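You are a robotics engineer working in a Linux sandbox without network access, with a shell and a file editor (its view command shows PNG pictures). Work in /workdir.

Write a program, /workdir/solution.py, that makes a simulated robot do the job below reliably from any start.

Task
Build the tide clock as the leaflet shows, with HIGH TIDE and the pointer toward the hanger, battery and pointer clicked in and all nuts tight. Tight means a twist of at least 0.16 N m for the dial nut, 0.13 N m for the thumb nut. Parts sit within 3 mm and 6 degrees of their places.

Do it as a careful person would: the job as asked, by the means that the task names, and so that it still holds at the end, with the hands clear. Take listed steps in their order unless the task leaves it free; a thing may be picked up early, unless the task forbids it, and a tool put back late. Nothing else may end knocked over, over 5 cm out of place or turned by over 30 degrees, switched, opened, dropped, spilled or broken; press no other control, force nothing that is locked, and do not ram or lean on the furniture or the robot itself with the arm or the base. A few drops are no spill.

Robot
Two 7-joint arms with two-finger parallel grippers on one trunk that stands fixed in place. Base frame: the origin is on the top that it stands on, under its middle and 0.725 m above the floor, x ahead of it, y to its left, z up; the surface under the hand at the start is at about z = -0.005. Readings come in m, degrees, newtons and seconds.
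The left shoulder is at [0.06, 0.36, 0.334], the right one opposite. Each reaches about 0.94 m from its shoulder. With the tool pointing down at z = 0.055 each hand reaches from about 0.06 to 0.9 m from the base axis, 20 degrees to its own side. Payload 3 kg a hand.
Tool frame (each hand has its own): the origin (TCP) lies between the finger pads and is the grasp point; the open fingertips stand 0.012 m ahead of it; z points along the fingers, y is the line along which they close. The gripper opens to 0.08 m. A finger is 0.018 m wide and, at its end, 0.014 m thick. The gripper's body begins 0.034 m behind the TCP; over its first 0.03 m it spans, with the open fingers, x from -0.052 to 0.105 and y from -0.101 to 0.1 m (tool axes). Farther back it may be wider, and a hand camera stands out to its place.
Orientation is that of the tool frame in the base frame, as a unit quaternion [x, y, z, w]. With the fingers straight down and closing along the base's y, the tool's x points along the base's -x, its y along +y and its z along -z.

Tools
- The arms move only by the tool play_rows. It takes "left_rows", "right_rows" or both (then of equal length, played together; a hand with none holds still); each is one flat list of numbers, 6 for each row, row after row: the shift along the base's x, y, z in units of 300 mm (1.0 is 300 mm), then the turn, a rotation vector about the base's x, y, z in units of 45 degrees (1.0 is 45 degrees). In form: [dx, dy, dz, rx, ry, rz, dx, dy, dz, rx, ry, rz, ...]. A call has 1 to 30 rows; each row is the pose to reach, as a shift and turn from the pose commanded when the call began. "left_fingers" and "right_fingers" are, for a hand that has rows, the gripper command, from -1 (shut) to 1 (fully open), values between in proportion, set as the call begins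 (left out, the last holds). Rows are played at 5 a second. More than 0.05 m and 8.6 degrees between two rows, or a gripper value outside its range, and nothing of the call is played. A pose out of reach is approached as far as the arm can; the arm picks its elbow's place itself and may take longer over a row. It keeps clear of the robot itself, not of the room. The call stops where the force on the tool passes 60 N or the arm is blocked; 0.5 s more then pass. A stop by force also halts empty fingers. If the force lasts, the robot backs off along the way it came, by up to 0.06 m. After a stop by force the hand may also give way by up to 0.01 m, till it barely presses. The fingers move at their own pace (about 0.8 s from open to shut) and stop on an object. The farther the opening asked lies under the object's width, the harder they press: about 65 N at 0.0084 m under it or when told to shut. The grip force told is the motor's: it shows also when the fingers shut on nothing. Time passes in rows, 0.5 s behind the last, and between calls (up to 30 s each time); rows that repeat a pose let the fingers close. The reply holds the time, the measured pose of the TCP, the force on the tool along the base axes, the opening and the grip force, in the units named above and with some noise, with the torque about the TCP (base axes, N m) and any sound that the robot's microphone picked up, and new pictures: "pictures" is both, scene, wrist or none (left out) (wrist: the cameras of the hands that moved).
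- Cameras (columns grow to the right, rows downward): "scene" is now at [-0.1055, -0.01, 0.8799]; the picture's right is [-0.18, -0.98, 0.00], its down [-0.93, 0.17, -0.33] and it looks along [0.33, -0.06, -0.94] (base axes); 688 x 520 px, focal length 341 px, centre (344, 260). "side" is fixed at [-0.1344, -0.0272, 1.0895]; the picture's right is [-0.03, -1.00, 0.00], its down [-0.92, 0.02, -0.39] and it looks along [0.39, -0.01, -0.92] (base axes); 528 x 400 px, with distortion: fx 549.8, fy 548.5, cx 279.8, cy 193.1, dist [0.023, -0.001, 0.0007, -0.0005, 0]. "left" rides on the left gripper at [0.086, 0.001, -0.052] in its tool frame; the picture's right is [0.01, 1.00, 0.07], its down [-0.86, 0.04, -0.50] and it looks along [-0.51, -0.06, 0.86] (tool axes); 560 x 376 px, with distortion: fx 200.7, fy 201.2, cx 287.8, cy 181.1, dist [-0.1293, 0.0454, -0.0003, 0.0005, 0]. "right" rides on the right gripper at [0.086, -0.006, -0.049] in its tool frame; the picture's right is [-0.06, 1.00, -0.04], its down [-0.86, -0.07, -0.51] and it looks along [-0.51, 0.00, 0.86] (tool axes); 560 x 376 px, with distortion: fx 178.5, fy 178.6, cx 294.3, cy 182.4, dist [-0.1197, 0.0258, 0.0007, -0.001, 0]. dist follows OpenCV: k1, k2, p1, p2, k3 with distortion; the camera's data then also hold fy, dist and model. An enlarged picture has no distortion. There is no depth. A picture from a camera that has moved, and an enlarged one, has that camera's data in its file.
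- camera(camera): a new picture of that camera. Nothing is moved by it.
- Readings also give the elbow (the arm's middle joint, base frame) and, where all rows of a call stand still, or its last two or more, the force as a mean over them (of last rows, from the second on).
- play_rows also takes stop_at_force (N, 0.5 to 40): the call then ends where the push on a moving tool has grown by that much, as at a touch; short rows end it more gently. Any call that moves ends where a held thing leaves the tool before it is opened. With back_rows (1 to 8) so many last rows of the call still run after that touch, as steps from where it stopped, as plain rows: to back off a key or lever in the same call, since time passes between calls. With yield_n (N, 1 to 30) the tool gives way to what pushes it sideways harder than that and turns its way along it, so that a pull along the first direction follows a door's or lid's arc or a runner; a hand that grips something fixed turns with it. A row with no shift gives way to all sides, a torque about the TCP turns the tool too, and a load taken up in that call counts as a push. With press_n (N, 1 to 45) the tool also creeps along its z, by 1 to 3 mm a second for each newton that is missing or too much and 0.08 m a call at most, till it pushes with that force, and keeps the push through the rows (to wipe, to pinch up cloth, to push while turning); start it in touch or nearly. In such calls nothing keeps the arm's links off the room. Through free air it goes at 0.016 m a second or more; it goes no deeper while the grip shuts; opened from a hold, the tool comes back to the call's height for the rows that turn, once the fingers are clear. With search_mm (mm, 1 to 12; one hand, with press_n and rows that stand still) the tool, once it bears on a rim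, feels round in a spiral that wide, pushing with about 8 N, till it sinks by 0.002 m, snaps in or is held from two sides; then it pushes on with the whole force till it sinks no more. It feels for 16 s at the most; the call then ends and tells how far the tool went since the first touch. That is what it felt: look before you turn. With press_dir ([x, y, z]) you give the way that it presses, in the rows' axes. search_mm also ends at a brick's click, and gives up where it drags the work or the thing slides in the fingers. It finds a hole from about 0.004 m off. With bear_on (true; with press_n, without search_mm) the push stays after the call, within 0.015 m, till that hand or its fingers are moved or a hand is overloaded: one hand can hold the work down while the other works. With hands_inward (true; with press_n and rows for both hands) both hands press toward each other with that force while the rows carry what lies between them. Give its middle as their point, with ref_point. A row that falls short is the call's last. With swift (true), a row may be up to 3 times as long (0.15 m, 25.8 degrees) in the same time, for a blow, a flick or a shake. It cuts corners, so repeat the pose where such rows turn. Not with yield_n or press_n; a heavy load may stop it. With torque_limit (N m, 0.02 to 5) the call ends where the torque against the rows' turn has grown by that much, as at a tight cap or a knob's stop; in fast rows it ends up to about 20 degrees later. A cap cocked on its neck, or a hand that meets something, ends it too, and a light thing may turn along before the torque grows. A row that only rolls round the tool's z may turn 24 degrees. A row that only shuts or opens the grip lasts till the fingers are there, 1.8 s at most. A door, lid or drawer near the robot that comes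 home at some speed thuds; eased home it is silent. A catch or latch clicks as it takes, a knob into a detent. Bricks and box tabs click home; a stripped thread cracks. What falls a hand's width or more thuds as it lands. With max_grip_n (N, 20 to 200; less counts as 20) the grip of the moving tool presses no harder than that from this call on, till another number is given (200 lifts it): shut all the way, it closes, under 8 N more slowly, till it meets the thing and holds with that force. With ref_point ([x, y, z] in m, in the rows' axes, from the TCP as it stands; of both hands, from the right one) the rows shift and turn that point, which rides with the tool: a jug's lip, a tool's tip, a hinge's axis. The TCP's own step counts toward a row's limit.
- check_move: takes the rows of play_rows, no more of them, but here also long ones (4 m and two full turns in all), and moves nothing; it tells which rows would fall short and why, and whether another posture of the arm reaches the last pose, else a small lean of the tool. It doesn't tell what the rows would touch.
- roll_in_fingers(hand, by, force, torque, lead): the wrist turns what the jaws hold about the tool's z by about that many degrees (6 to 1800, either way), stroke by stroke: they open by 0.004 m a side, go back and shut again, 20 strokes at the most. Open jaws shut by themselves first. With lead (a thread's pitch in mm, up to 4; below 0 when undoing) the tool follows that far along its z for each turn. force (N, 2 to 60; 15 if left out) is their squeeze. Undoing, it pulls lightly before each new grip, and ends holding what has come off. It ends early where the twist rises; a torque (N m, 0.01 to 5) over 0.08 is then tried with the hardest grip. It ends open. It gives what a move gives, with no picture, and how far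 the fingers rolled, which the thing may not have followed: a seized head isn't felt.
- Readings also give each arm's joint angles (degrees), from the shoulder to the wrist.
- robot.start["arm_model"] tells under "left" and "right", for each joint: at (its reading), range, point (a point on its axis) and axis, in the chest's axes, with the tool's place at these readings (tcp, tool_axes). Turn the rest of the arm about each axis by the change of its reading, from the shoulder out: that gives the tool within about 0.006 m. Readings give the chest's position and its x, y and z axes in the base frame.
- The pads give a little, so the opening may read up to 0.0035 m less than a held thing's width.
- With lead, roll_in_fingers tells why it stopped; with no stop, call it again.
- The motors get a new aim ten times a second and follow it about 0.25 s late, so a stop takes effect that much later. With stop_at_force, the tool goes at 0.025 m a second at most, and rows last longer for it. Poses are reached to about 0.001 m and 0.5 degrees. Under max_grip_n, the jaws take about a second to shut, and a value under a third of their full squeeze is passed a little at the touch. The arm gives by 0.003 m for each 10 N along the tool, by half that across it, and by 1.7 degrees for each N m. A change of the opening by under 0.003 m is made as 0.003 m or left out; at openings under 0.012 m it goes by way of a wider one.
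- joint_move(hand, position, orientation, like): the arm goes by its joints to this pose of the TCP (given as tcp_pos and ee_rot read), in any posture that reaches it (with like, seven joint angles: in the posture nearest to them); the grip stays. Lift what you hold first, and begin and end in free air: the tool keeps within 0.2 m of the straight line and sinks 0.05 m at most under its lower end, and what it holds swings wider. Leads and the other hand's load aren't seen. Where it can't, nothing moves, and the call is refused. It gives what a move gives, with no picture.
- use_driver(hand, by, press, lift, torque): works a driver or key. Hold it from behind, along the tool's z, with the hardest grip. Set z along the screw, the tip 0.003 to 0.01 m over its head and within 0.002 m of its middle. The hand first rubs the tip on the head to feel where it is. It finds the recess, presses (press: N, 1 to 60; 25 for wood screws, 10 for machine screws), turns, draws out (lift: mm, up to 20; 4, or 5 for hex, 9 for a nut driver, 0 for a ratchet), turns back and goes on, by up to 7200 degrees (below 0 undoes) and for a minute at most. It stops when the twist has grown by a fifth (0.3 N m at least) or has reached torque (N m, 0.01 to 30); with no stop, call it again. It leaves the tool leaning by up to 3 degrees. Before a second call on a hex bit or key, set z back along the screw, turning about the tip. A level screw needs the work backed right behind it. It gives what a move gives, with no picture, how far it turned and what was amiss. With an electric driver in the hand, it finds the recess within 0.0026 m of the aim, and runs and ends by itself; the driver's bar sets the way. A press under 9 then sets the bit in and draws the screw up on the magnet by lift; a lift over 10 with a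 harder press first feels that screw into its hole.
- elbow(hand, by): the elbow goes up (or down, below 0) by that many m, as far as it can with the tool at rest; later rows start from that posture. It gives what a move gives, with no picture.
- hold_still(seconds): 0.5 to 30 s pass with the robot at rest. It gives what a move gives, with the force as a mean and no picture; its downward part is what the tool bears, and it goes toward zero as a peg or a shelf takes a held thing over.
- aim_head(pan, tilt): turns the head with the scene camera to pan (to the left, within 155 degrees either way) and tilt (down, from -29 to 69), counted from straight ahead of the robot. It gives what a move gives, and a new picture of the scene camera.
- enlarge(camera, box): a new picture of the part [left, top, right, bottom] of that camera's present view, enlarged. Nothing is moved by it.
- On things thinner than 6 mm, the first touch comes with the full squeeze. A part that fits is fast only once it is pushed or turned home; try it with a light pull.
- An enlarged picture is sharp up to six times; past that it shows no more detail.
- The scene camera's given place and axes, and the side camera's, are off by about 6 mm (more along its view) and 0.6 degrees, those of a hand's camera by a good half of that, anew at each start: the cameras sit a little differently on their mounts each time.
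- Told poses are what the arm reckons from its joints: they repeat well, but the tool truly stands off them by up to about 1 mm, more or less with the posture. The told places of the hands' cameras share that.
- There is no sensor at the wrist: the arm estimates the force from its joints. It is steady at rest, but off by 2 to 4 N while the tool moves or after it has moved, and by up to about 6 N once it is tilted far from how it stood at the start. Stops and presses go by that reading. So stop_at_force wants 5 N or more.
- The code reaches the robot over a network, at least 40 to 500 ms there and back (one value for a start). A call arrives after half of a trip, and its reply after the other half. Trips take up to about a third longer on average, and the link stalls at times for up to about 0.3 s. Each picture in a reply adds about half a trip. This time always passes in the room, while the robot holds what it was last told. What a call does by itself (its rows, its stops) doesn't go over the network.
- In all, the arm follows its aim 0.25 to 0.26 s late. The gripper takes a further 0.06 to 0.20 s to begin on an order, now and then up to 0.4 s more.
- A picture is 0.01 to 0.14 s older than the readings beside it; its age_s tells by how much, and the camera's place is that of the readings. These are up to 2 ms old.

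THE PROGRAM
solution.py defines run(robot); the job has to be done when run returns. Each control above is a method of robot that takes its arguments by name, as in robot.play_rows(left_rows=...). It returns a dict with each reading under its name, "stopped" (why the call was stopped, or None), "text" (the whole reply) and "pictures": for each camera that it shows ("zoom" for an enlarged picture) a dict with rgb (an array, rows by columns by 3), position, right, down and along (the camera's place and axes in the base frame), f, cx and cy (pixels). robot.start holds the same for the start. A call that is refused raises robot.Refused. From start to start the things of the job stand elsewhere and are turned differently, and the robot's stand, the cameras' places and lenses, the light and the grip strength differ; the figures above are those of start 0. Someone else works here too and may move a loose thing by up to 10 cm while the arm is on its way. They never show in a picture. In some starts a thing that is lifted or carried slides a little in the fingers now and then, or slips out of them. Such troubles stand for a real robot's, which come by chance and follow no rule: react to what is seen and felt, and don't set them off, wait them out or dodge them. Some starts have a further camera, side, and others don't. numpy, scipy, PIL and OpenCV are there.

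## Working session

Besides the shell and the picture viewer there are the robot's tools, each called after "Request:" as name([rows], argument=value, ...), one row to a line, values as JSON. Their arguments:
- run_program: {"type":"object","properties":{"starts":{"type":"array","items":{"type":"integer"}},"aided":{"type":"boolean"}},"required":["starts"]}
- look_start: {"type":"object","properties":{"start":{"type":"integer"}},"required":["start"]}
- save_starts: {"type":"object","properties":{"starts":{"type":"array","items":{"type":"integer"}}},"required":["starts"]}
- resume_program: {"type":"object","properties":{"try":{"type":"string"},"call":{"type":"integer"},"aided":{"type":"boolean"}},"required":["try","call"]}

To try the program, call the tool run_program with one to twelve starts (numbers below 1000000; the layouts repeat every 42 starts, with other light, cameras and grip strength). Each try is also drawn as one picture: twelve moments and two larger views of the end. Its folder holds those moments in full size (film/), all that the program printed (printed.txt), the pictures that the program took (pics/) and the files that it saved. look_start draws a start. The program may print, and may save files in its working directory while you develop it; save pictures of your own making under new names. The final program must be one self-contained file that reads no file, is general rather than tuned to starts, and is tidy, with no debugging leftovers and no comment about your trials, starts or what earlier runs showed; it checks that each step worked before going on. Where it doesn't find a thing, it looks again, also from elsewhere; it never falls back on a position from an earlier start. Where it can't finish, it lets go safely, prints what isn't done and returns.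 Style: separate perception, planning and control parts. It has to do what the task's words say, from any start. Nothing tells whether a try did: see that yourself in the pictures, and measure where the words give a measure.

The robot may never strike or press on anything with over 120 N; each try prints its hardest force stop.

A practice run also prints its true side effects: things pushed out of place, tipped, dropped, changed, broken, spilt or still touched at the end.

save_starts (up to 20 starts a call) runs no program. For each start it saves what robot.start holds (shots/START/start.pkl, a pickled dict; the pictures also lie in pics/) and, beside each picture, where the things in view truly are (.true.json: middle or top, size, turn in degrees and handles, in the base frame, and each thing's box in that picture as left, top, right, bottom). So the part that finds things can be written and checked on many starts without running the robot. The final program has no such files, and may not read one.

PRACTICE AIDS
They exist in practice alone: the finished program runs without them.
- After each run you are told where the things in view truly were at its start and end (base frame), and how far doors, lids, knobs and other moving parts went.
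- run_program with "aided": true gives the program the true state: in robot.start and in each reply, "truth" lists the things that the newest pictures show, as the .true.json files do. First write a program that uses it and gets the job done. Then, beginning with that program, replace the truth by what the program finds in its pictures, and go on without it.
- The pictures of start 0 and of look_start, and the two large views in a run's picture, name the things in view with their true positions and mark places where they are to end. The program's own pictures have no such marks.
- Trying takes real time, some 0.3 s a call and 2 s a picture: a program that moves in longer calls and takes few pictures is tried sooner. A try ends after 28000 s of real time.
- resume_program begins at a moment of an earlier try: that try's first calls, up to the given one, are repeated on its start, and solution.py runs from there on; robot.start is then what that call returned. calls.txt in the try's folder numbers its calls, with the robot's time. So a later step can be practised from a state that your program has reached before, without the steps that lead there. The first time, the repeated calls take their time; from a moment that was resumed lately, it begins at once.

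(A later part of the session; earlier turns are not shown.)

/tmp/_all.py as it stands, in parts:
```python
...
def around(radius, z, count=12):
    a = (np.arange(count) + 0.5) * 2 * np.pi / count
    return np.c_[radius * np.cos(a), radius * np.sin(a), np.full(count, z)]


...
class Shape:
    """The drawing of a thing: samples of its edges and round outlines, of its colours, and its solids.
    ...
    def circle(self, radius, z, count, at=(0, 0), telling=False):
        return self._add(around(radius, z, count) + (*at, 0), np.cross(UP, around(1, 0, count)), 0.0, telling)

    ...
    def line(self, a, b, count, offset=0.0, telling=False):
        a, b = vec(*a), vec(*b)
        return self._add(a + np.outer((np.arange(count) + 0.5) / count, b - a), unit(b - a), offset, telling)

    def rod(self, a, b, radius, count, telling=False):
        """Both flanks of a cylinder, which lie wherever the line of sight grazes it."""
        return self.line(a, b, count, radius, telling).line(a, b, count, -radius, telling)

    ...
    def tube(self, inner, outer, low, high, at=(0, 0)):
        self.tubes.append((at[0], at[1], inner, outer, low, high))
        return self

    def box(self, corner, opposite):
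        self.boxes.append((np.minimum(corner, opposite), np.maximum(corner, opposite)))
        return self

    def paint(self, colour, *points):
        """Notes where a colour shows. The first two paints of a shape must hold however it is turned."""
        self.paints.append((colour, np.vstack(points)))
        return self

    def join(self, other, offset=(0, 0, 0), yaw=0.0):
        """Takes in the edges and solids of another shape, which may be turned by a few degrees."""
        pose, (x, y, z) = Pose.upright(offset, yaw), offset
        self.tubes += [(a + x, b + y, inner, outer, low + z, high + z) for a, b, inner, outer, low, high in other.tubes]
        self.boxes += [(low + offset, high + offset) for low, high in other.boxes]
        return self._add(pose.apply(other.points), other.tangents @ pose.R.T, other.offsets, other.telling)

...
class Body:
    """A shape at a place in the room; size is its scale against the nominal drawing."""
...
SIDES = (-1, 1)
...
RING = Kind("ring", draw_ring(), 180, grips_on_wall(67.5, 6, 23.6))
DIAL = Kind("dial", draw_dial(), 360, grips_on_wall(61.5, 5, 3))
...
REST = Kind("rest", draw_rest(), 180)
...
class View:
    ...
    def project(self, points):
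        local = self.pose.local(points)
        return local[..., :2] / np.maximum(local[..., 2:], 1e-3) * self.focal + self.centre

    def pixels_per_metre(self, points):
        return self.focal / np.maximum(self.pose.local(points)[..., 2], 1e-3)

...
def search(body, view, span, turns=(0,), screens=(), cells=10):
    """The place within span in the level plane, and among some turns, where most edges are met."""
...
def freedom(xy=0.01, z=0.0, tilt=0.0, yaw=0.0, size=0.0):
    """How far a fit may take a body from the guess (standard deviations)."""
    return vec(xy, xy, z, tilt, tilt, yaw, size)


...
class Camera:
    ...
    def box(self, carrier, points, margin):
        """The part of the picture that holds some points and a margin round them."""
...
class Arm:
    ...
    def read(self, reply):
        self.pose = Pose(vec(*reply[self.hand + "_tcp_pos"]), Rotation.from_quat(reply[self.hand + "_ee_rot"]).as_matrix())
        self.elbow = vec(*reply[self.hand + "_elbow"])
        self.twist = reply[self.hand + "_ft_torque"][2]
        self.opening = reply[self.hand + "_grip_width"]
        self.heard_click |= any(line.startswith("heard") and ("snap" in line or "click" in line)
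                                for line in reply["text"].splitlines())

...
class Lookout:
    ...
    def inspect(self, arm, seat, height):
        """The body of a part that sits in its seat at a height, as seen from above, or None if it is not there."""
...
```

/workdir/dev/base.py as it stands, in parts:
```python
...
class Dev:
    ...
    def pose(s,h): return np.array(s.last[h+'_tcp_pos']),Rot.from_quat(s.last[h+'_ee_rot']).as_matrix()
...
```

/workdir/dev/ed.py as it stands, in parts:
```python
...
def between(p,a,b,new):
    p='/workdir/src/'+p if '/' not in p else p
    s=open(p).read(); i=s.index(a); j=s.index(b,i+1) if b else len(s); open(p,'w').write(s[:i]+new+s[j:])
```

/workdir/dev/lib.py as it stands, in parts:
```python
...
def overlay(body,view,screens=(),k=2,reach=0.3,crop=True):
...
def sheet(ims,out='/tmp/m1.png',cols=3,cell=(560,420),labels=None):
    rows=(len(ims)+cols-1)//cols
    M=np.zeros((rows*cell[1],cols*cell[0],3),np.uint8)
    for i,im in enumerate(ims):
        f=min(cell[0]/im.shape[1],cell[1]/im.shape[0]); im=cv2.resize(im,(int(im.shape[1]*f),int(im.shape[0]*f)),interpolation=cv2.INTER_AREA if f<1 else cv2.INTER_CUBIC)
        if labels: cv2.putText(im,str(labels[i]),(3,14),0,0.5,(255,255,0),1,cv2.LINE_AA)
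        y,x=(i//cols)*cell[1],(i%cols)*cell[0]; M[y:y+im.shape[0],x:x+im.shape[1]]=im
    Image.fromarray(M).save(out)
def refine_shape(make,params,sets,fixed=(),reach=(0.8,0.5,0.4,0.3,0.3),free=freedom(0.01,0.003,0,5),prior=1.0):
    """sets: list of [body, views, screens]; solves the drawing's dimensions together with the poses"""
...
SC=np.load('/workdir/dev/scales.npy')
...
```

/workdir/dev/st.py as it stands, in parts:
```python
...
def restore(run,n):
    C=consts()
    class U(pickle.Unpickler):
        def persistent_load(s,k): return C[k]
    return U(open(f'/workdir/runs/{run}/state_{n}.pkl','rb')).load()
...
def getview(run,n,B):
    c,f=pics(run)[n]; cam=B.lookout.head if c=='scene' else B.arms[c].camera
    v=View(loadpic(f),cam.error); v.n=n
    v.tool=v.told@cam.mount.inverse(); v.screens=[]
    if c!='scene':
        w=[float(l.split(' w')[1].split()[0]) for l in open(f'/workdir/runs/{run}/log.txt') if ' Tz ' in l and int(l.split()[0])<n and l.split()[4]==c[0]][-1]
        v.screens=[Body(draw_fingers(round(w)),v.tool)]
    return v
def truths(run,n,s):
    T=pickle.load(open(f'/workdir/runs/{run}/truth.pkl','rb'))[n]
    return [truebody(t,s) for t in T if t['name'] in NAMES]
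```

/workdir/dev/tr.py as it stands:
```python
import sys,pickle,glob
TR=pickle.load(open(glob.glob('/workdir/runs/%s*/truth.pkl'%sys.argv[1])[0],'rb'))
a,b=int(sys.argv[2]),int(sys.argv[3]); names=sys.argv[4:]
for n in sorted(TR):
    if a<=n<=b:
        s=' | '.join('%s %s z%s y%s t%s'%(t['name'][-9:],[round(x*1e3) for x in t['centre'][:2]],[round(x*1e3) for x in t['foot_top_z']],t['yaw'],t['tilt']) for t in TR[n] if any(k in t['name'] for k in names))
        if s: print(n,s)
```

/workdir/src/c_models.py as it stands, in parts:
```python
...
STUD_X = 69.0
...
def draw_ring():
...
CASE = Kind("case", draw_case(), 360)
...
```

View /tmp/m1.png

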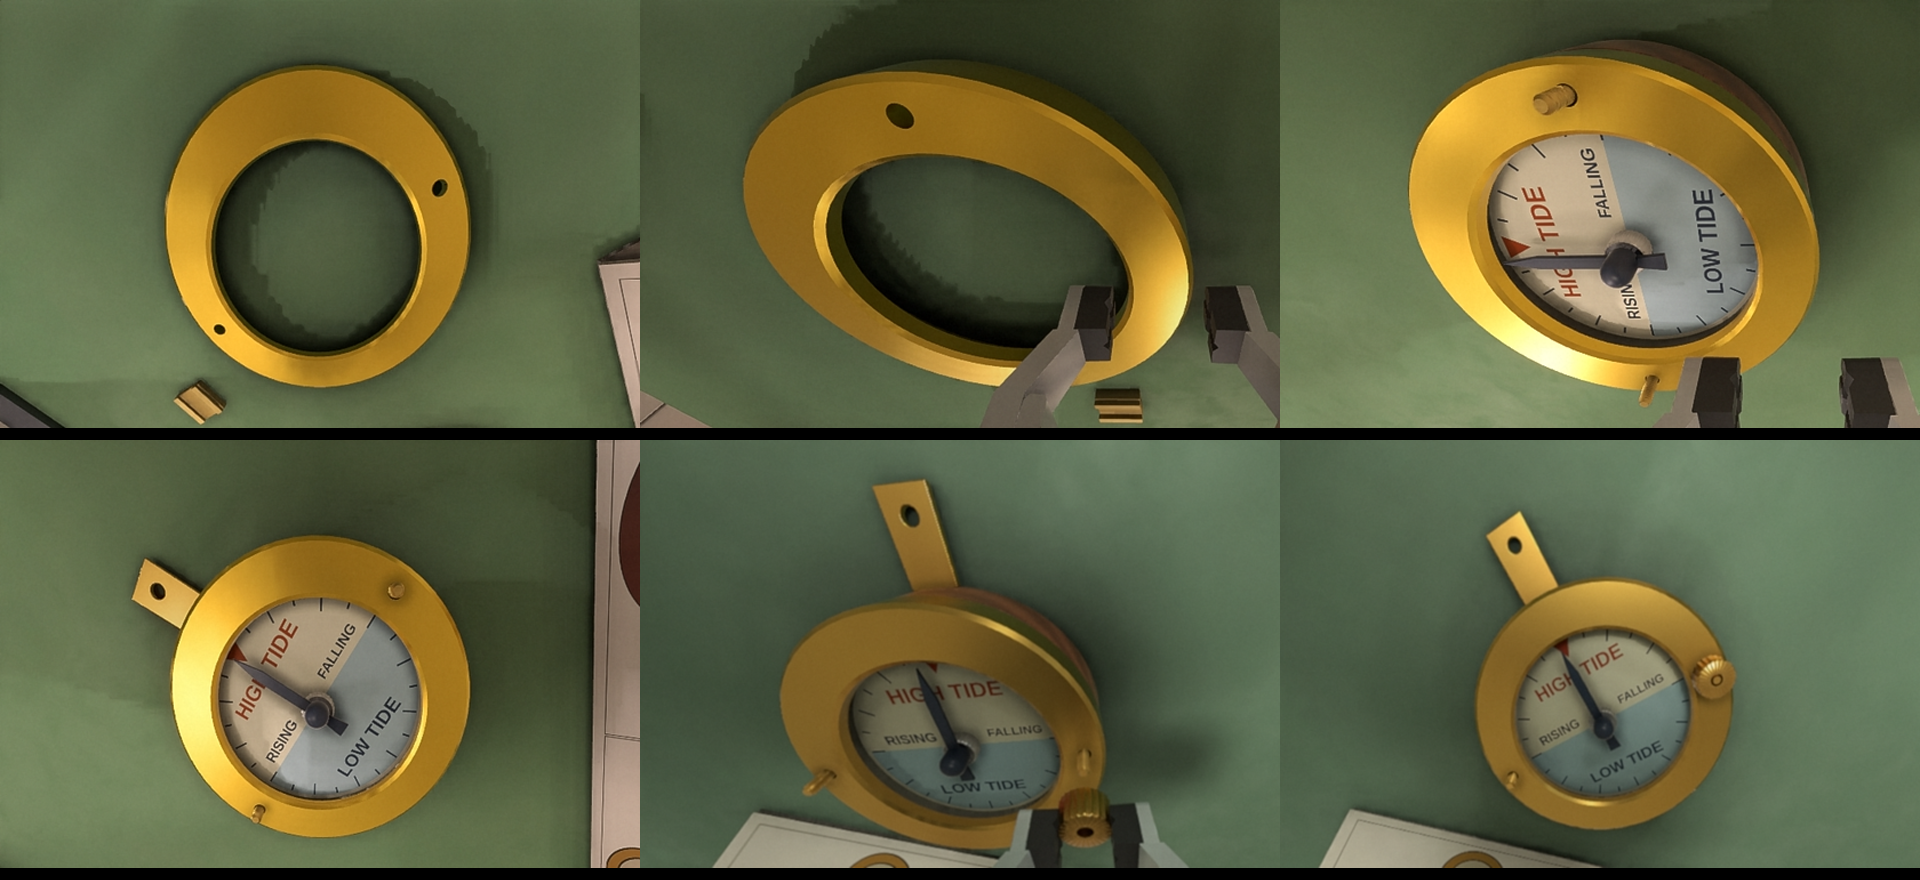

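```bash
cd /workdir/dev && cat > t12.py <<'E'
from st import *
import inspect
def ring(ro=79.3,zo=16,rt=77.1,h=19,ri=55.7,zi=16.8,ru=57.8,zb=12,rh=3.1,xs=69):
    shape = Shape().tube(ru+.2, rt-.2, zb, h-.1).tube(ri+.1, ro-.1, zb, min(zo,zi)).tube(64, ro-.1, 0, zo)
    shape.circle(ro, zo, 72).circle(rt, h, 36).circle(ri, zi, 72).circle(ru, h, 36).circle(ro, 0, 36).circle(ri,zb,36)
    for a in SIDES: shape.circle(rh, h, 16, (a * xs, 0), telling=True)
    return shape
S=[]
for run,st,s,ns,m in (('028_start12',356,12,(302,307),0),('028_start2',541,2,(298,303),0)):
    B,_=restore(run,st); V=[getview(run,n,B) for n in ns]
    b=[b for k,b in truths(run,ns[0],SC[s]) if k is RING][0]
    S.append([b,V,V[-1].screens]); print(b.pose.p)
P=refine_shape(ring,{k:v.default for k,v in inspect.signature(ring).parameters.items()},S,reach=(2,1.2,.8,.5,.4,.3,.3),free=freedom(.01,.0003,0,3),prior=3)
ims=[]
for b,V,sc in S:
    print(b.pose.p,b.pose.yaw)
    for v in V: ims.append(overlay(b,v,sc,k=3))
sheet(ims,cols=2,cell=(900,700))
E
python t12.py; cd ..; python dev/tr.py 028_start12 302 302 ring dial case pointer;  python dev/tr.py 028_start12 377 377 ring dial case pointer;  python dev/tr.py 028_start2 298 298 ring dial case; python dev/tr.py 028_start2 544 544 ring dial case pointer battery
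```

```text
[ 0.415  0.32  -0.006]
[ 0.431 -0.289 -0.008]
{'ro': 79.84, 'zo': 16.74, 'rt': 78.03, 'h': 19.24, 'ri': 56.0, 'zi': 16.95, 'ru': 57.92, 'zb': 10.99, 'rh': 3.37, 'xs': 69.01} trust 0.82 rms 0.39
[ 0.4153  0.3202 -0.0062] 177.79560549254424
[ 0.4301 -0.2893 -0.0089] 32.59473207243458
302 lock case [369, 100] z[-6, 59] y41.0 t0 | tide dial [381, 85] z[27, 38] y40.0 t0 | hole ring [415, 320] z[-6, 13] y178.0 t0 | dial nut [382, 85] z[30, 38] y135.0 t0 | k pointer [371, 98] z[40, 52] y40.0 t0
377 lock case [369, 100] z[-6, 59] y41.0 t0 | tide dial [382, 85] z[27, 38] y40.0 t0 | hole ring [383, 84] z[28, 46] y-139.0 t0 | dial nut [382, 84] z[30, 38] y135.0 t0 | k pointer [371, 97] z[40, 52] y40.0 t0
298 lock case [372, -67] z[-8, 57] y121.0 t0 | tide dial [389, -55] z[24, 36] y121.0 t0 | hole ring [431, -289] z[-8, 11] y33.0 t0 | dial nut [389, -56] z[27, 36] y122.0 t0
544 lock case [391, -56] z[-8, 57] y144.0 t0 | tide dial [403, -40] z[24, 37] y144.0 t0 | hole ring [402, -40] z[25, 45] y-36.0 t1 | k battery [415, -24] z[9, 25] y144.0 t11 | dial nut [403, -40] z[27, 36] y145.0 t0 | k pointer [394, -54] z[37, 50] y145.0 t0
```

View /tmp/m1.png

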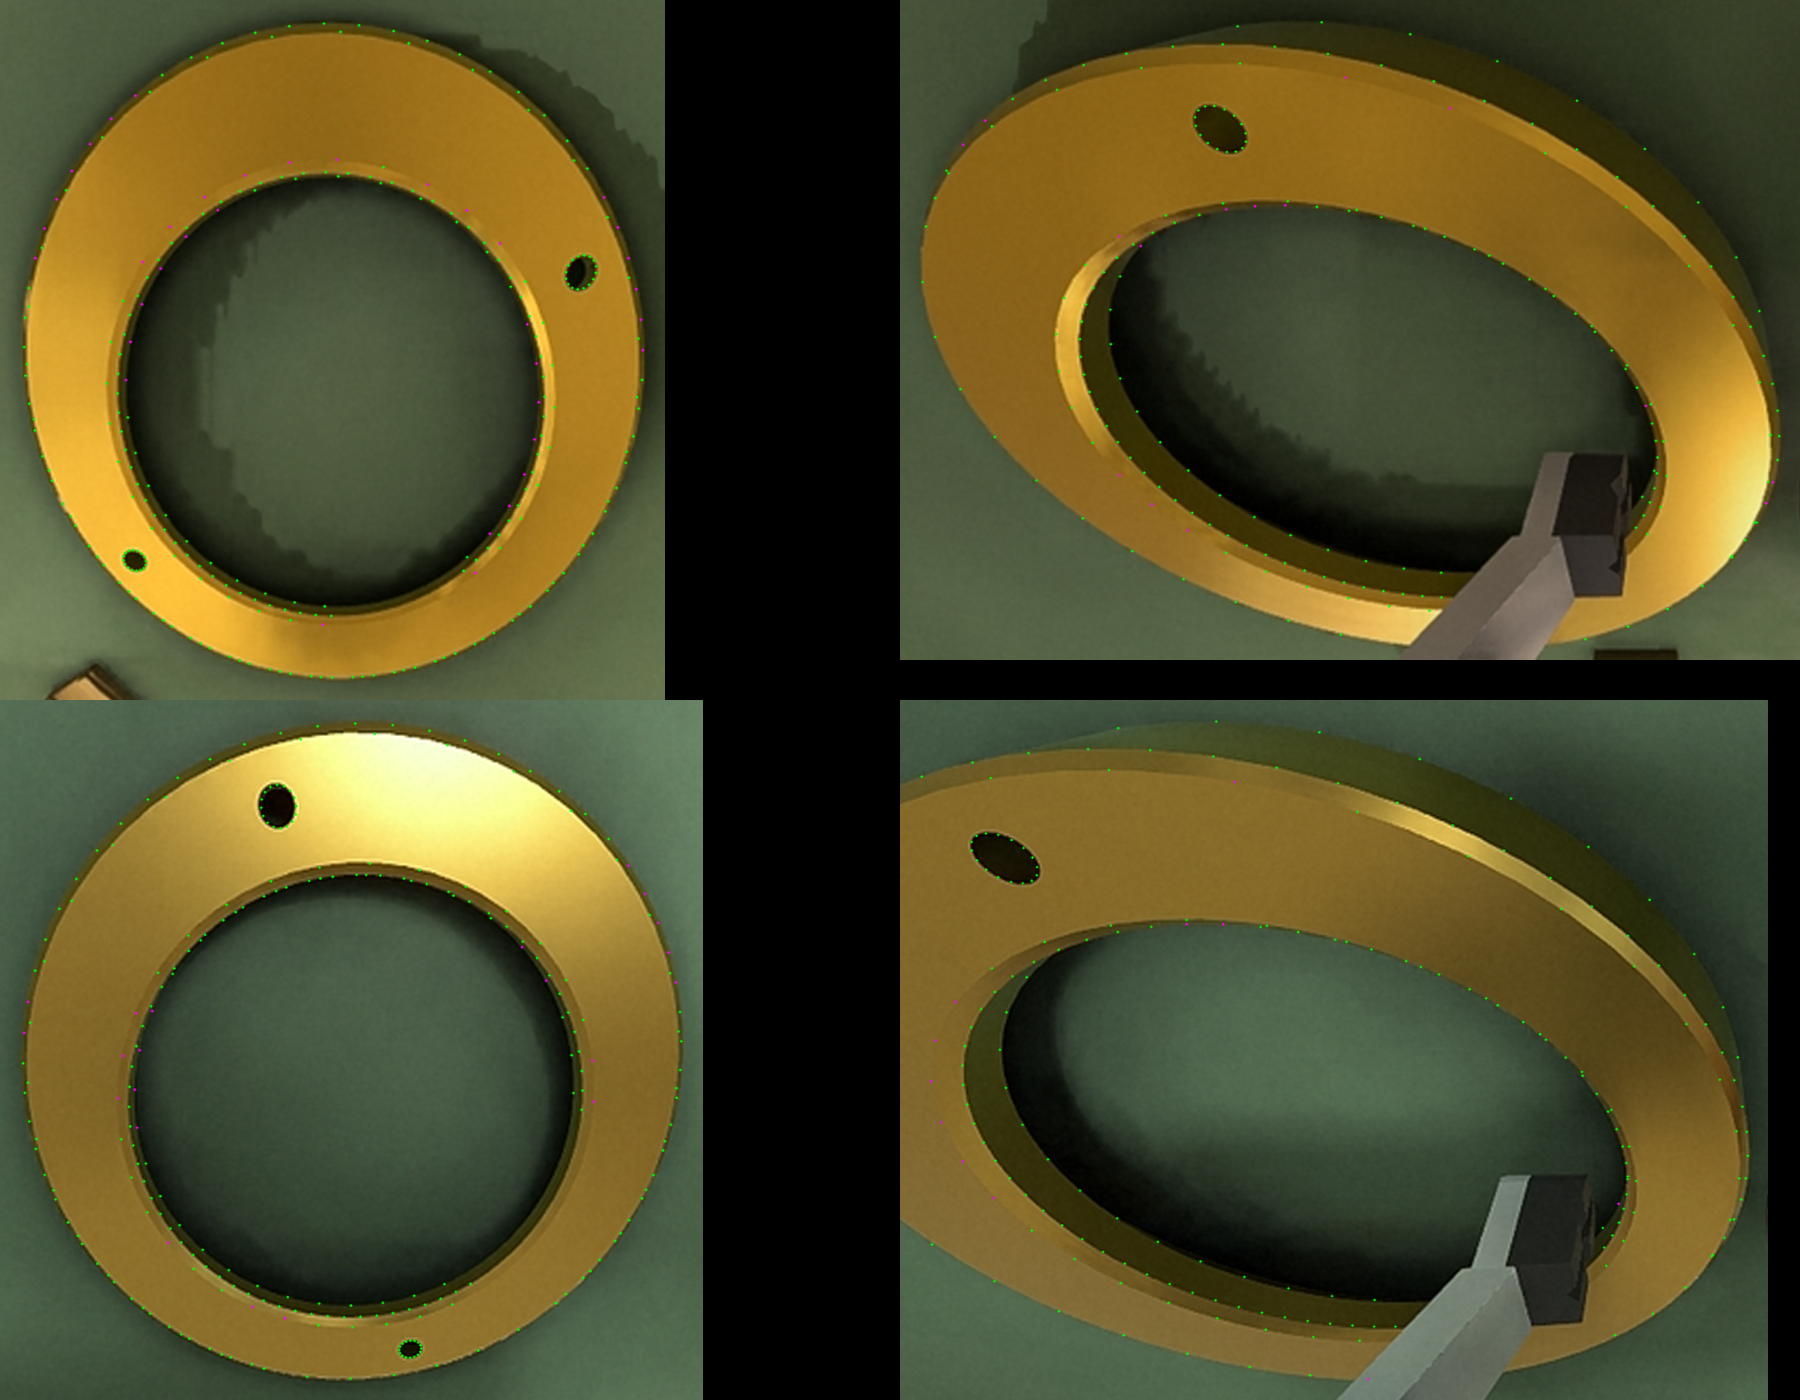

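```bash
cd /workdir && for s in 3 2 11 12; do echo == $s; W=170 ./lg 028_start$s | grep " dial \[" ; done
```

```text
== 3
 17   10   seen dial [383.8 288.2 -5.0] yaw-178.6 sc0.85 ERR[-3.2 -6.8 2.0] y-0.6
123  174   find_again True dial [386.7 296.5 -6.9] yaw-178.2 sc0.89 ERR[-0.3 1.5 0.1] y-0.2
128  180   triangulate dial [386.6 296.4 -7.4] yaw-178.2 d [-0.0 -0.0 -0.5] sc0.63 n349 ERR[-0.4 1.4 -0.4] y-0.2
128  180   triangulate dial [386.9 296.0 -7.4] yaw-178.2 d [0.2 -0.4 0.0] sc0.49 n178 ERR[-0.1 1.0 -0.4] y-0.2
136  192   line_up dial [387.5 13.6 79.8] yaw-7.4 tilt0.4 d [-0.9 0.5 -0.2] sc0.72 n166 ERR[-0.5 1.6 -0.2] y-0.4
136  192   line_up dial [387.4 13.6 79.8] yaw-7.5 tilt0.4 d [-0.4 -0.7 -0.3] sc0.73 n166 ERR[-0.6 1.6 -0.2] y-0.5
144  205   inspect dial [385.9 12.7 25.9] yaw-6.7 d [-0.9 0.3 0.0] sc0.51 n178 ERR[-2.1 0.7 -1.1] y-0.7
== 2
 17    9   seen dial [362.6 238.4 -5.0] yaw-94.5 sc0.92 ERR[10.6 -0.6 3.0] y-0.5
 57   70   seen dial [352.9 239.5 -7.7] yaw-94.6 sc0.93 ERR[0.9 0.5 0.3] y-0.6
123  154   find_again True dial [351.4 242.0 -7.7] yaw-94.3 sc0.61 ERR[-0.6 3.0 0.3] y-0.3
128  159   triangulate dial [351.7 242.1 -8.1] yaw-94.4 d [0.3 0.1 -0.5] sc0.38 n345 ERR[-0.3 3.1 -0.1] y-0.4
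128  159   triangulate dial [351.8 242.1 -8.1] yaw-94.4 d [0.1 0.0 0.0] sc0.35 n179 ERR[-0.2 3.1 -0.1] y-0.4
140  168   seen dial [352.9 239.5 -7.7] yaw-94.6 sc0.93 ERR[0.9 0.5 0.3] y-0.6
144  183   find_again True dial [351.7 241.4 -7.7] yaw-94.5 sc0.61 ERR[-0.3 2.4 0.3] y-0.5
149  188   triangulate dial [351.8 241.5 -7.3] yaw-94.5 d [0.0 0.0 0.4] sc0.35 n341 ERR[-0.2 2.5 0.7] y-0.5
149  188   triangulate dial [352.0 241.5 -7.3] yaw-94.5 d [0.2 0.0 0.0] sc0.32 n176 ERR[-0.0 2.5 0.7] y-0.5
161  197   seen dial [353.0 239.5 -7.7] yaw-94.5 sc0.93 ERR[1.0 0.5 0.3] y-0.5
165  213   find_again True dial [351.9 241.5 -7.7] yaw-94.4 sc0.60 ERR[-0.1 2.5 0.3] y-0.4
170  218   triangulate dial [352.2 241.5 -7.9] yaw-94.5 d [0.3 -0.0 -0.3] sc0.38 n345 ERR[0.2 2.5 0.1] y-0.5
170  218   triangulate dial [352.2 241.5 -7.9] yaw-94.5 d [0.0 0.0 0.0] sc0.37 n179 ERR[0.2 2.5 0.1] y-0.5
178  226   line_up dial [388.2 -57.5 74.3] yaw-135.3 tilt0.4 d [-0.5 0.3 0.2] sc0.74 n166 ERR[-0.8 0.5 0.3] y-0.3
178  226   line_up dial [388.2 -57.4 74.3] yaw-135.3 tilt0.4 d [0.0 -0.3 0.2] sc0.74 n166 ERR[-0.8 0.6 0.3] y-0.3
186  238   inspect dial [389.5 -57.5 24.0] yaw-133.4 d [0.1 0.0 0.0] sc0.76 n178 ERR[-0.5 0.5 -0.0] y-0.4
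== 11
 17   10   seen dial [401.7 -219.6 -5.0] yaw88.8 sc0.87 ERR[10.7 7.4 5.0] y0.8
121  183   find_again True dial [390.8 -227.1 -9.7] yaw88.3 sc0.76 ERR[-0.2 -0.1 0.3] y0.3
126  190   triangulate dial [390.8 -227.1 -9.6] yaw88.2 d [-0.0 0.0 0.2] sc0.85 n344 ERR[-0.2 -0.1 0.4] y0.2
126  190   triangulate dial [390.8 -227.1 -9.6] yaw88.2 d [0.0 -0.0 0.0] sc0.78 n176 ERR[-0.2 -0.1 0.4] y0.2
134  197   line_up dial [399.0 -6.4 78.9] yaw90.8 tilt0.7 d [0.7 -0.7 -0.3] sc0.68 n164 ERR[0.0 -0.4 0.9] y-0.2
134  197   line_up dial [399.2 -6.6 78.7] yaw90.5 tilt0.5 d [0.2 -0.3 -0.5] sc0.73 n164 ERR[0.2 -0.6 0.7] y-0.5
173  248   inspect dial [398.8 -5.5 24.4] yaw91.6 d [0.4 0.3 0.0] sc0.51 n180 ERR[0.8 -0.5 -1.6] y-0.4
== 12
 17   14   seen dial [450.0 -330.2 -5.0] yaw-164.4 sc0.91 ERR[2.0 3.8 1.0] y-0.4
124  217   find_again True dial [447.7 -334.3 -6.3] yaw-164.3 sc0.90 ERR[-0.3 -0.3 -0.3] y-0.3
129  224   triangulate dial [447.8 -334.3 -5.7] yaw-164.3 d [0.1 -0.0 0.5] sc0.83 n347 ERR[-0.2 -0.3 0.3] y-0.3
129  224   triangulate dial [448.0 -334.2 -5.7] yaw-164.3 d [0.1 0.1 0.0] sc0.84 n178 ERR[-0.0 -0.2 0.3] y-0.3
137  234   line_up dial [384.9 80.1 77.9] yaw-122.3 tilt0.7 d [-0.2 -0.1 -0.4] sc0.58 n170 ERR[-0.1 0.1 0.9] y0.7
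137  234   line_up dial [385.3 79.9 77.2] yaw-122.5 tilt0.4 d [0.8 0.3 -1.0] sc0.76 n172 ERR[0.3 -0.1 0.2] y0.5
145  249   inspect dial [384.5 80.7 26.4] yaw-122.8 d [0.1 0.1 0.0] sc0.73 n182 ERR[1.5 -0.3 -0.6] y0.2
```

```bash
cd /workdir/dev && python - <<'E'
from ed import *
import inspect
print(inspect.getsource(sub),inspect.getsource(between))
E
cat > t13.py <<'E'
from st import *
import inspect
def dial(ro=63,ri=60,h=12,f=3,rh=4.2,y0=0,z0=0):
    shape = Shape().tube(ri+.1, ro-.1, 0, h-.1).tube(rh+.1, ro-.1, 0, f-.1)
    shape.circle(ro, h, 72).circle(ri, h, 72).circle(ro, z0, 36).circle(rh, f, 16).circle(ri,f,36)
    for a in SIDES:
        shape.line((a * 7, y0, f), (a * 46, y0, f), 14, telling=True)
    return shape
S=[]
for run,st,s,ns in (('028_start12',356,12,(124,129)),('028_start2',541,2,(123,128)),('028_start11',205,11,(121,126))):
    B,_=restore(run,st); V=[getview(run,n,B) for n in ns]
    b=[b for k,b in truths(run,ns[0],SC[s]) if k is DIAL][0]
    S.append([b,V,V[-1].screens]); print(b.pose.p)
P=refine_shape(dial,{k:v.default for k,v in inspect.signature(dial).parameters.items()},S,reach=(1.2,.8,.5,.4,.3,.3),free=freedom(.01,.0003,0,3),prior=3)
ims=[]
for b,V,sc in S:
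    print(b.pose.p,b.pose.yaw)
    for v in V[1:]: ims.append(overlay(b,v,sc,k=3))
B,_=restore('028_start12',356)
def crop(v,p,r):
    c=v.project(np.array(p)); h=r*v.pixels_per_metre(np.array(p)); a=np.maximum(c-h,0).astype(int); b=(c+h).astype(int); return v.rgb[a[1]:b[1],a[0]:b[0]]
rest=[t for t in B.room.loose if t.kind is REST][0].body; print(rest.pose.p)
ims+=[crop(getview('028_start12',n,B),rest.pose.p,0.04) for n in (302,307)]
ims+=[getview('028_start12',381,B).rgb]
B,_=restore('028_start2',541)
ims+=[getview('028_start2',n,B).rgb for n in (465,475,490)]
sheet(ims,cols=3,cell=(600,460))
E
python t13.py
```

```text
def sub(p,a,b):
    p='/workdir/src/'+p if '/' not in p else p
    s=open(p).read(); assert s.count(a)==1,(p,s.count(a),a); open(p,'w').write(s.replace(a,b))
 def between(p,a,b,new):
    p='/workdir/src/'+p if '/' not in p else p
    s=open(p).read(); i=s.index(a); j=s.index(b,i+1) if b else len(s); open(p,'w').write(s[:i]+new+s[j:])

[ 0.448 -0.334 -0.006]
[ 0.352  0.239 -0.008]
[ 0.391 -0.227 -0.01 ]
{'ro': 63.04, 'ri': 59.89, 'h': 12.13, 'f': 3.23, 'rh': 4.2, 'y0': -0.04, 'z0': 0.43} trust 0.78 rms 0.41
[ 0.4479 -0.3343 -0.006 ] -164.22259472675591
[ 0.3514  0.2385 -0.0082] -94.35583979969006
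[ 0.3908 -0.2271 -0.0098] 88.23185814732389
[ 0.2814  0.2831 -0.0063]
```

View /tmp/m1.png

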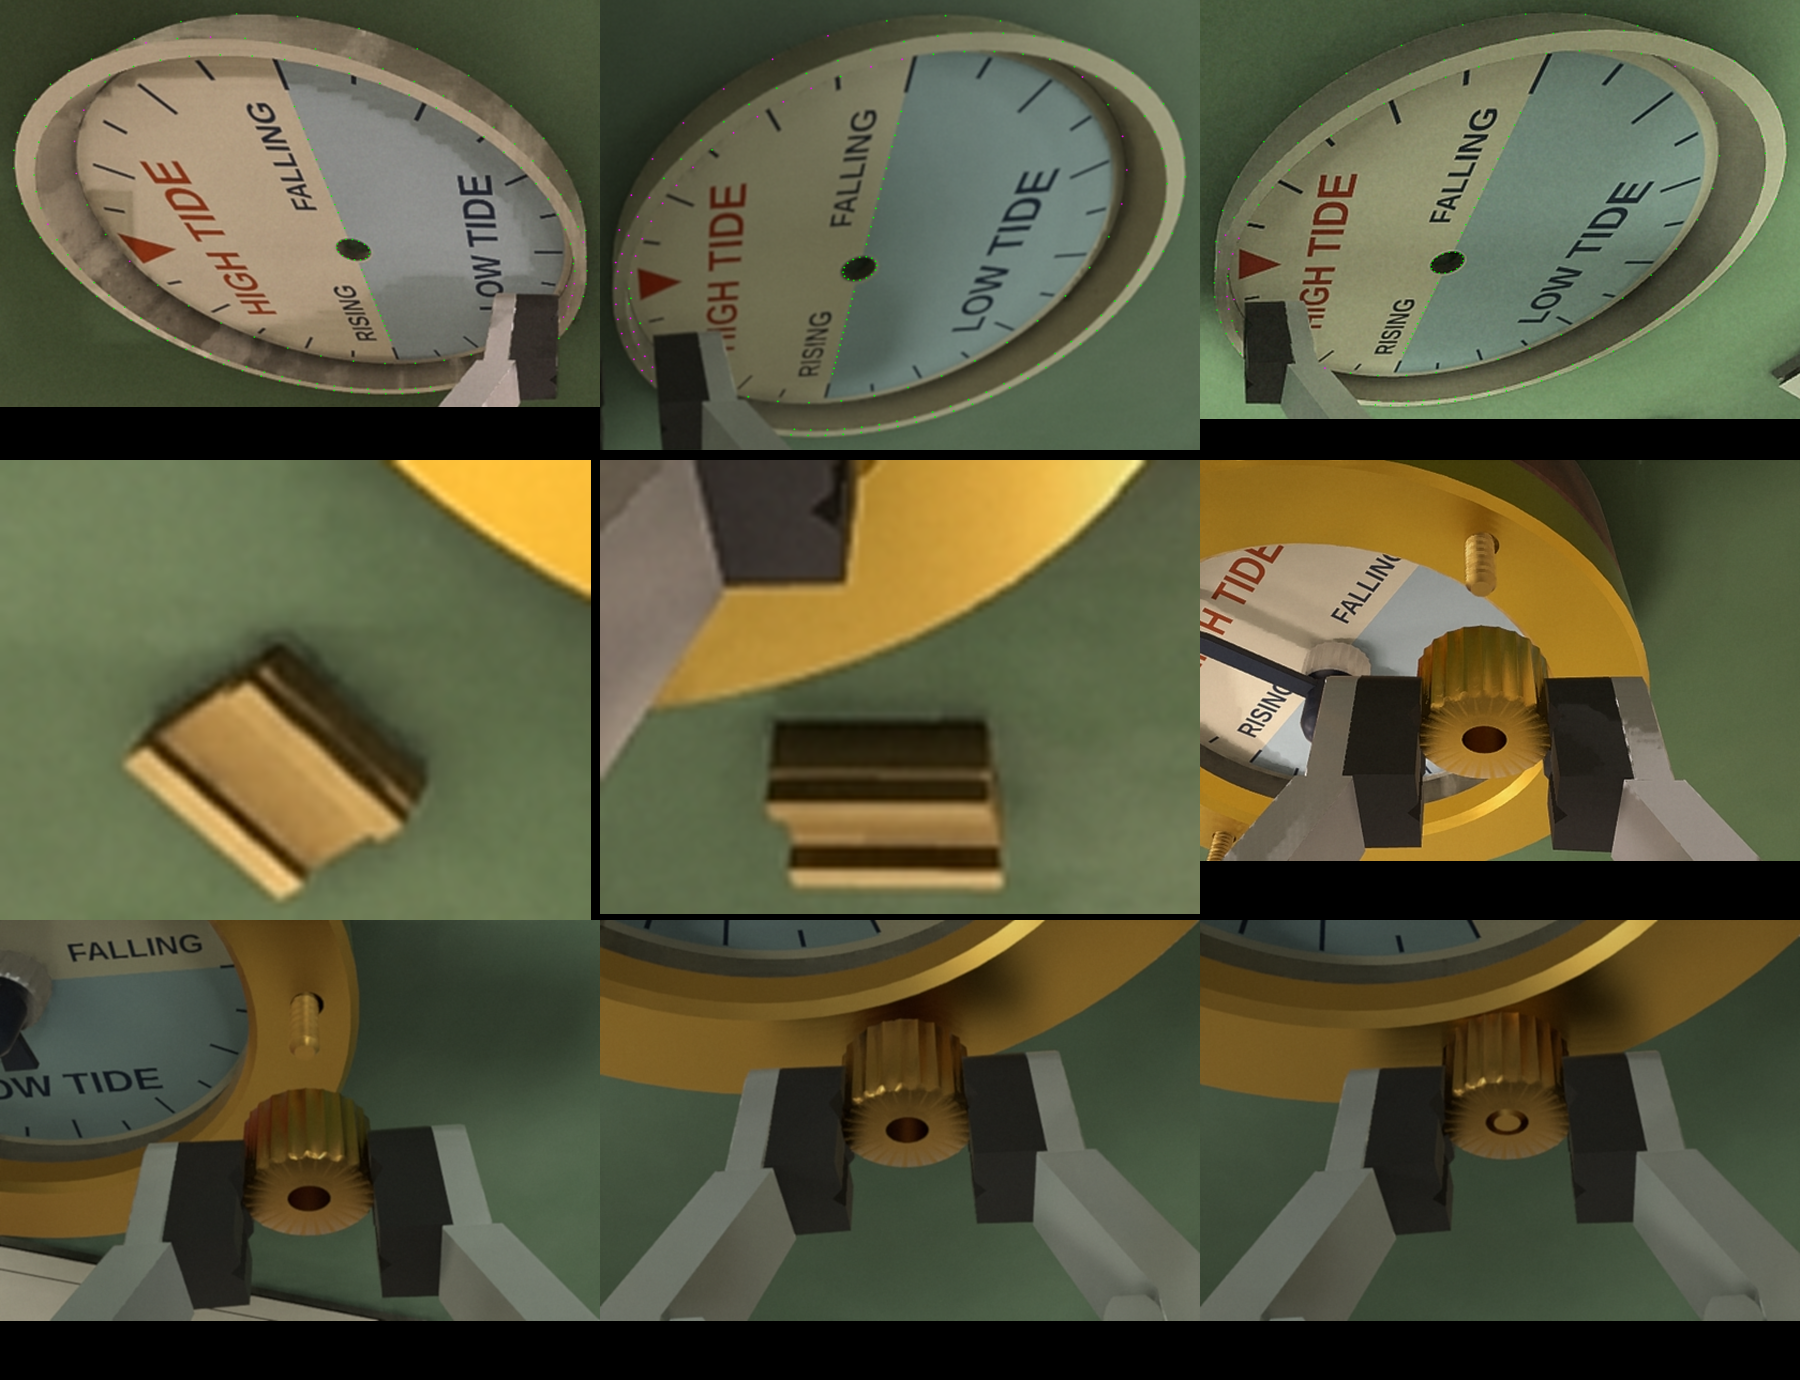

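```bash
cd /workdir/dev && python - <<'E'
from ed import *
between('c_models.py','def draw_ring():','    return (shape.paint("brass", around(59','''def draw_ring():
    shape = Shape().tube(58.2, 77.8, 11, 18.9).tube(56.1, 79.8, 11, 16.8).tube(64, 79.8, 0, 16.8)
    shape.circle(79.9, 16.8, 72).circle(78, 19, 36).circle(79.9, 0, 36)
    shape.circle(56, 16.9, 72).circle(58, 19, 36).circle(56, 11, 36)
    for a in SIDES:
        shape.circle(3.4, 19, 16, (a * STUD_X, 0), telling=True)
''')
E
cat > t14.py <<'E'
from st import *
import inspect
def rest(hx=15,hy=13,f=6,ri=7.5,ro=11.5,h=11):
    shape = Shape().box((-hx+.2, -hy+.2, 0), (hx-.2, hy-.2, f-.1))
    for a in SIDES:
        shape.box((-hx+.2, a * (ri+.1), f), (hx-.2, a * (ro-.1), h-.1))
        shape.line((a * hx, -7, f), (a * hx, 7, f), 10).line((a * hx, -11, 0.3), (a * hx, 11, 0.3), 10)
        for b in SIDES: shape.line((a*hx,b*ri,h),(a*hx,b*ro,h),2)
        for y, z in ((hy, 0.3), (hy, f), (ro, h), (ri, h),(ri,f),(ro,f)):
            shape.line((-13, a * y, z), (13, a * y, z), 10)
    return shape
B,_=restore('028_start12',356)
b=[t for t in B.room.loose if t.kind is REST][0].body
V=[getview('028_start12',n,B) for n in (302,307)]
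S=[[b,V,V[-1].screens]]
D=lambda f:{k:v.default for k,v in inspect.signature(f).parameters.items()}
refine_shape(rest,D(rest),S,reach=(2,1.5,1.2,.8,.5,.4,.3,.3),free=freedom(.01,.0003,0,5),prior=3)
ims=[overlay(S[0][0],v,k=8) for v in V]
def stud(r=2.9,rt=2.5,h=66):
    s=Shape().join(RING.shape,(0,0,34))
    for a in SIDES: s.rod((a*69,0,54),(a*69,0,64),r,12).tube(0,2.3,33,h-.2,(a*69,0)).circle(rt,h,16,(a*69,0))
    return s
S=[]
for run,st,s,ns in (('028_start12',356,12,(377,381)),('028_start2',541,2,(464,465)),('028_start12',356,12,(323,324))):
    B,_=restore(run,st); V=[getview(run,n,B) for n in ns]
    b=[b for k,b in truths(run,ns[0],SC[s]) if k is CASE][0]
    S.append([b,V,V[-1].screens]); print(b.pose.p,b.pose.yaw)
refine_shape(stud,D(stud),S,reach=(1.5,1.2,.8,.5,.4,.3,.3),free=freedom(.01,.001,0,5),prior=3)
for b,V,sc in S:
    print(b.pose.p,b.pose.yaw); ims.append(overlay(b,V[-1],sc,k=3))
sheet(ims,cols=3,cell=(600,460))
E
python t14.py; cd ..;  python dev/tr.py 028_start12 380 386 thumb
```

```text
{'hx': 14.0, 'hy': 12.18, 'f': 6.74, 'ri': 6.73, 'ro': 11.92, 'h': 11.31} trust 0.76 rms 0.39
[ 0.3827  0.0843 -0.006 ] 41.0
[ 0.385  -0.0536 -0.008 ] 124.0
[ 0.3827  0.0843 -0.006 ] 41.0
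{'r': 2.95, 'rt': 2.05, 'h': 66.04} trust 0.66 rms 0.42
[ 0.3825  0.0846 -0.0062] 41.06703770195064
[ 0.3837 -0.0535 -0.0071] 124.25882248126166
[ 0.3827  0.0845 -0.0062] 41.13502474002032
380 thumb nut [457, -148] z[-6, 7] y-17.0 t0 | thumb nut [434, 130] z[77, 91] y166.0 t0
381 thumb nut [457, -148] z[-6, 7] y-17.0 t0 | thumb nut [434, 130] z[78, 91] y166.0 t0
382 thumb nut [457, -148] z[-6, 7] y-17.0 t0 | thumb nut [435, 130] z[64, 77] y166.0 t0
383 thumb nut [457, -148] z[-6, 7] y-17.0 t0 | thumb nut [435, 130] z[58, 71] y166.0 t0
384 thumb nut [457, -148] z[-6, 7] y-17.0 t0 | thumb nut [435, 130] z[56, 69] y166.0 t0
385 thumb nut [457, -148] z[-6, 7] y-17.0 t0 | thumb nut [435, 130] z[52, 65] y166.0 t0
386 thumb nut [457, -148] z[-6, 7] y-17.0 t0 | thumb nut [435, 130] z[73, 88] y165.0 t7
```

View /tmp/m1.png

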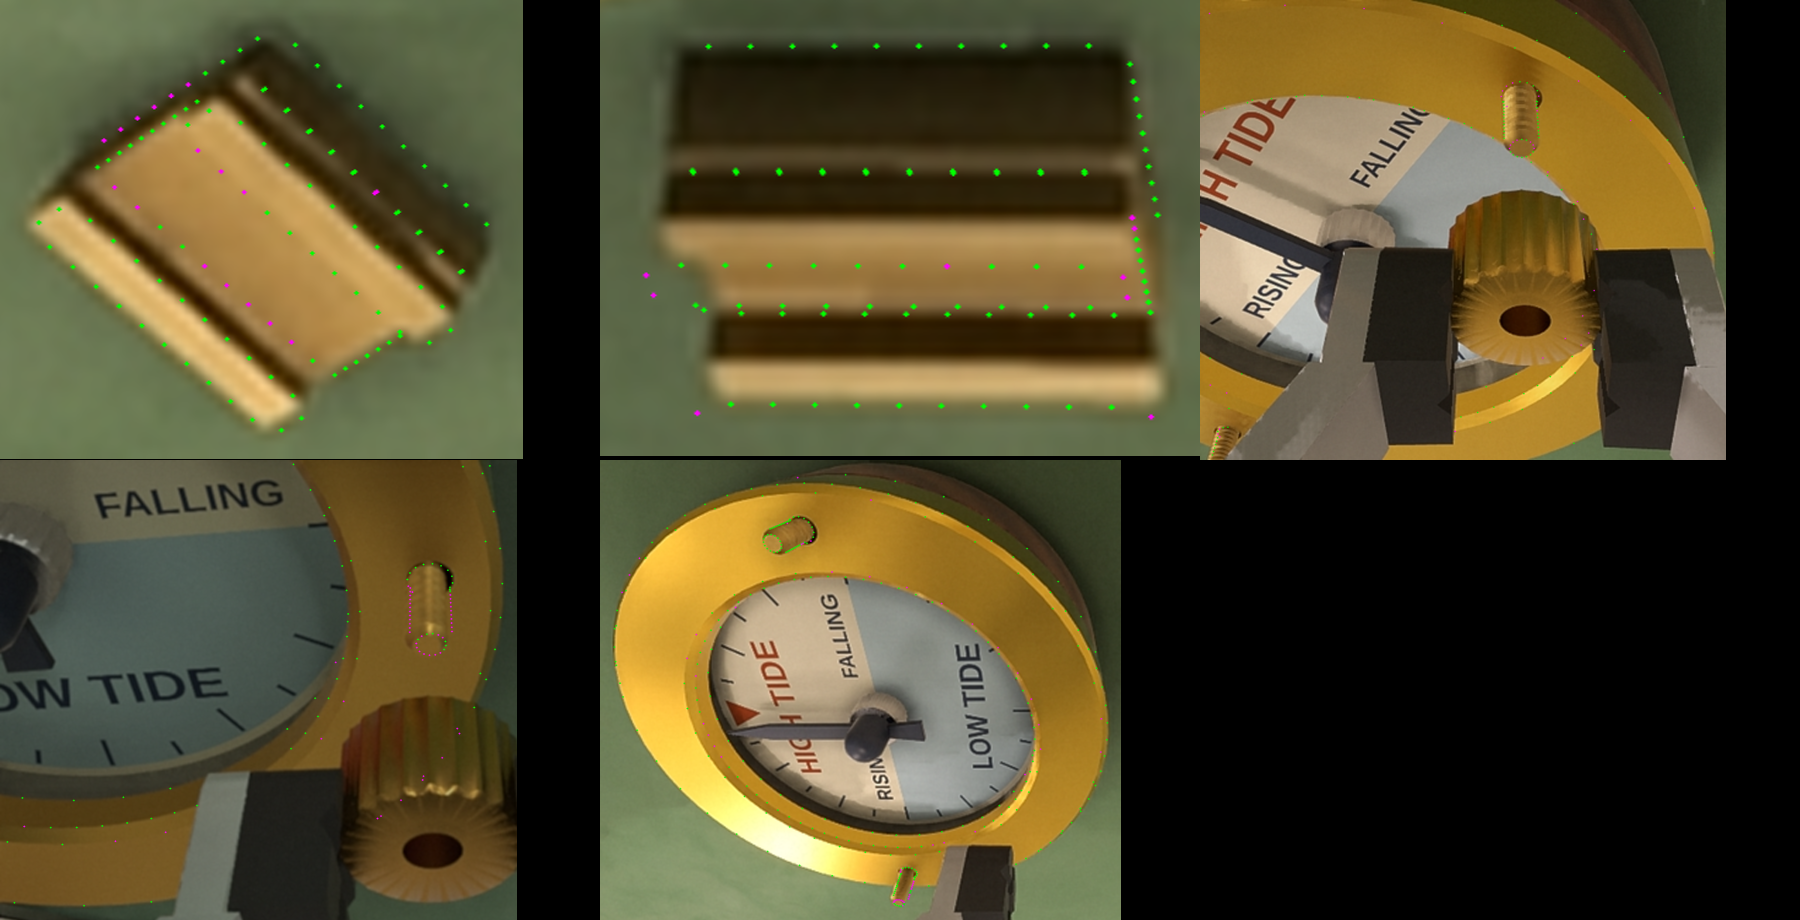

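```bash
cd /workdir/dev && python - <<'E'
s=open('t14.py').read()
s=s[:s.index('refine_shape(rest')]+'''
ims=[]
for init in (dict(hx=14,hy=13,f=6,ri=8,ro=11,h=10),dict(hx=14,hy=12.5,f=6,ri=7.5,ro=10.5,h=10.5),dict(hx=14,hy=12,f=6,ri=7,ro=10,h=10)):
    bb=search(Body(rest(**init),b.pose,b.size),V[1],0.003,(-4,-2,0,2,4))
    S=[[bb,V,V[-1].screens]]
    refine_shape(rest,init,S,reach=(.8,.5,.4,.3,.3),free=freedom(.01,.001,0,5),prior=3); print(S[0][0].pose.p)
    ims+=[overlay(S[0][0],v,k=8) for v in V]
sheet(ims,cols=6,cell=(300,300))
'''
exec(s)
E
```

```text
{'hx': 14.01, 'hy': 11.66, 'f': 5.44, 'ri': 9.83, 'ro': 10.04, 'h': 8.6} trust 0.79 rms 0.47
[ 0.2836  0.2846 -0.0063]
{'hx': 13.96, 'hy': 12.25, 'f': 6.72, 'ri': 6.77, 'ro': 11.9, 'h': 11.27} trust 0.76 rms 0.42
[ 0.2836  0.2849 -0.006 ]
{'hx': 13.99, 'hy': 14.95, 'f': 5.57, 'ri': 6.73, 'ro': 12.05, 'h': 8.25} trust 0.82 rms 0.34
[ 0.2807  0.2847 -0.006 ]
```

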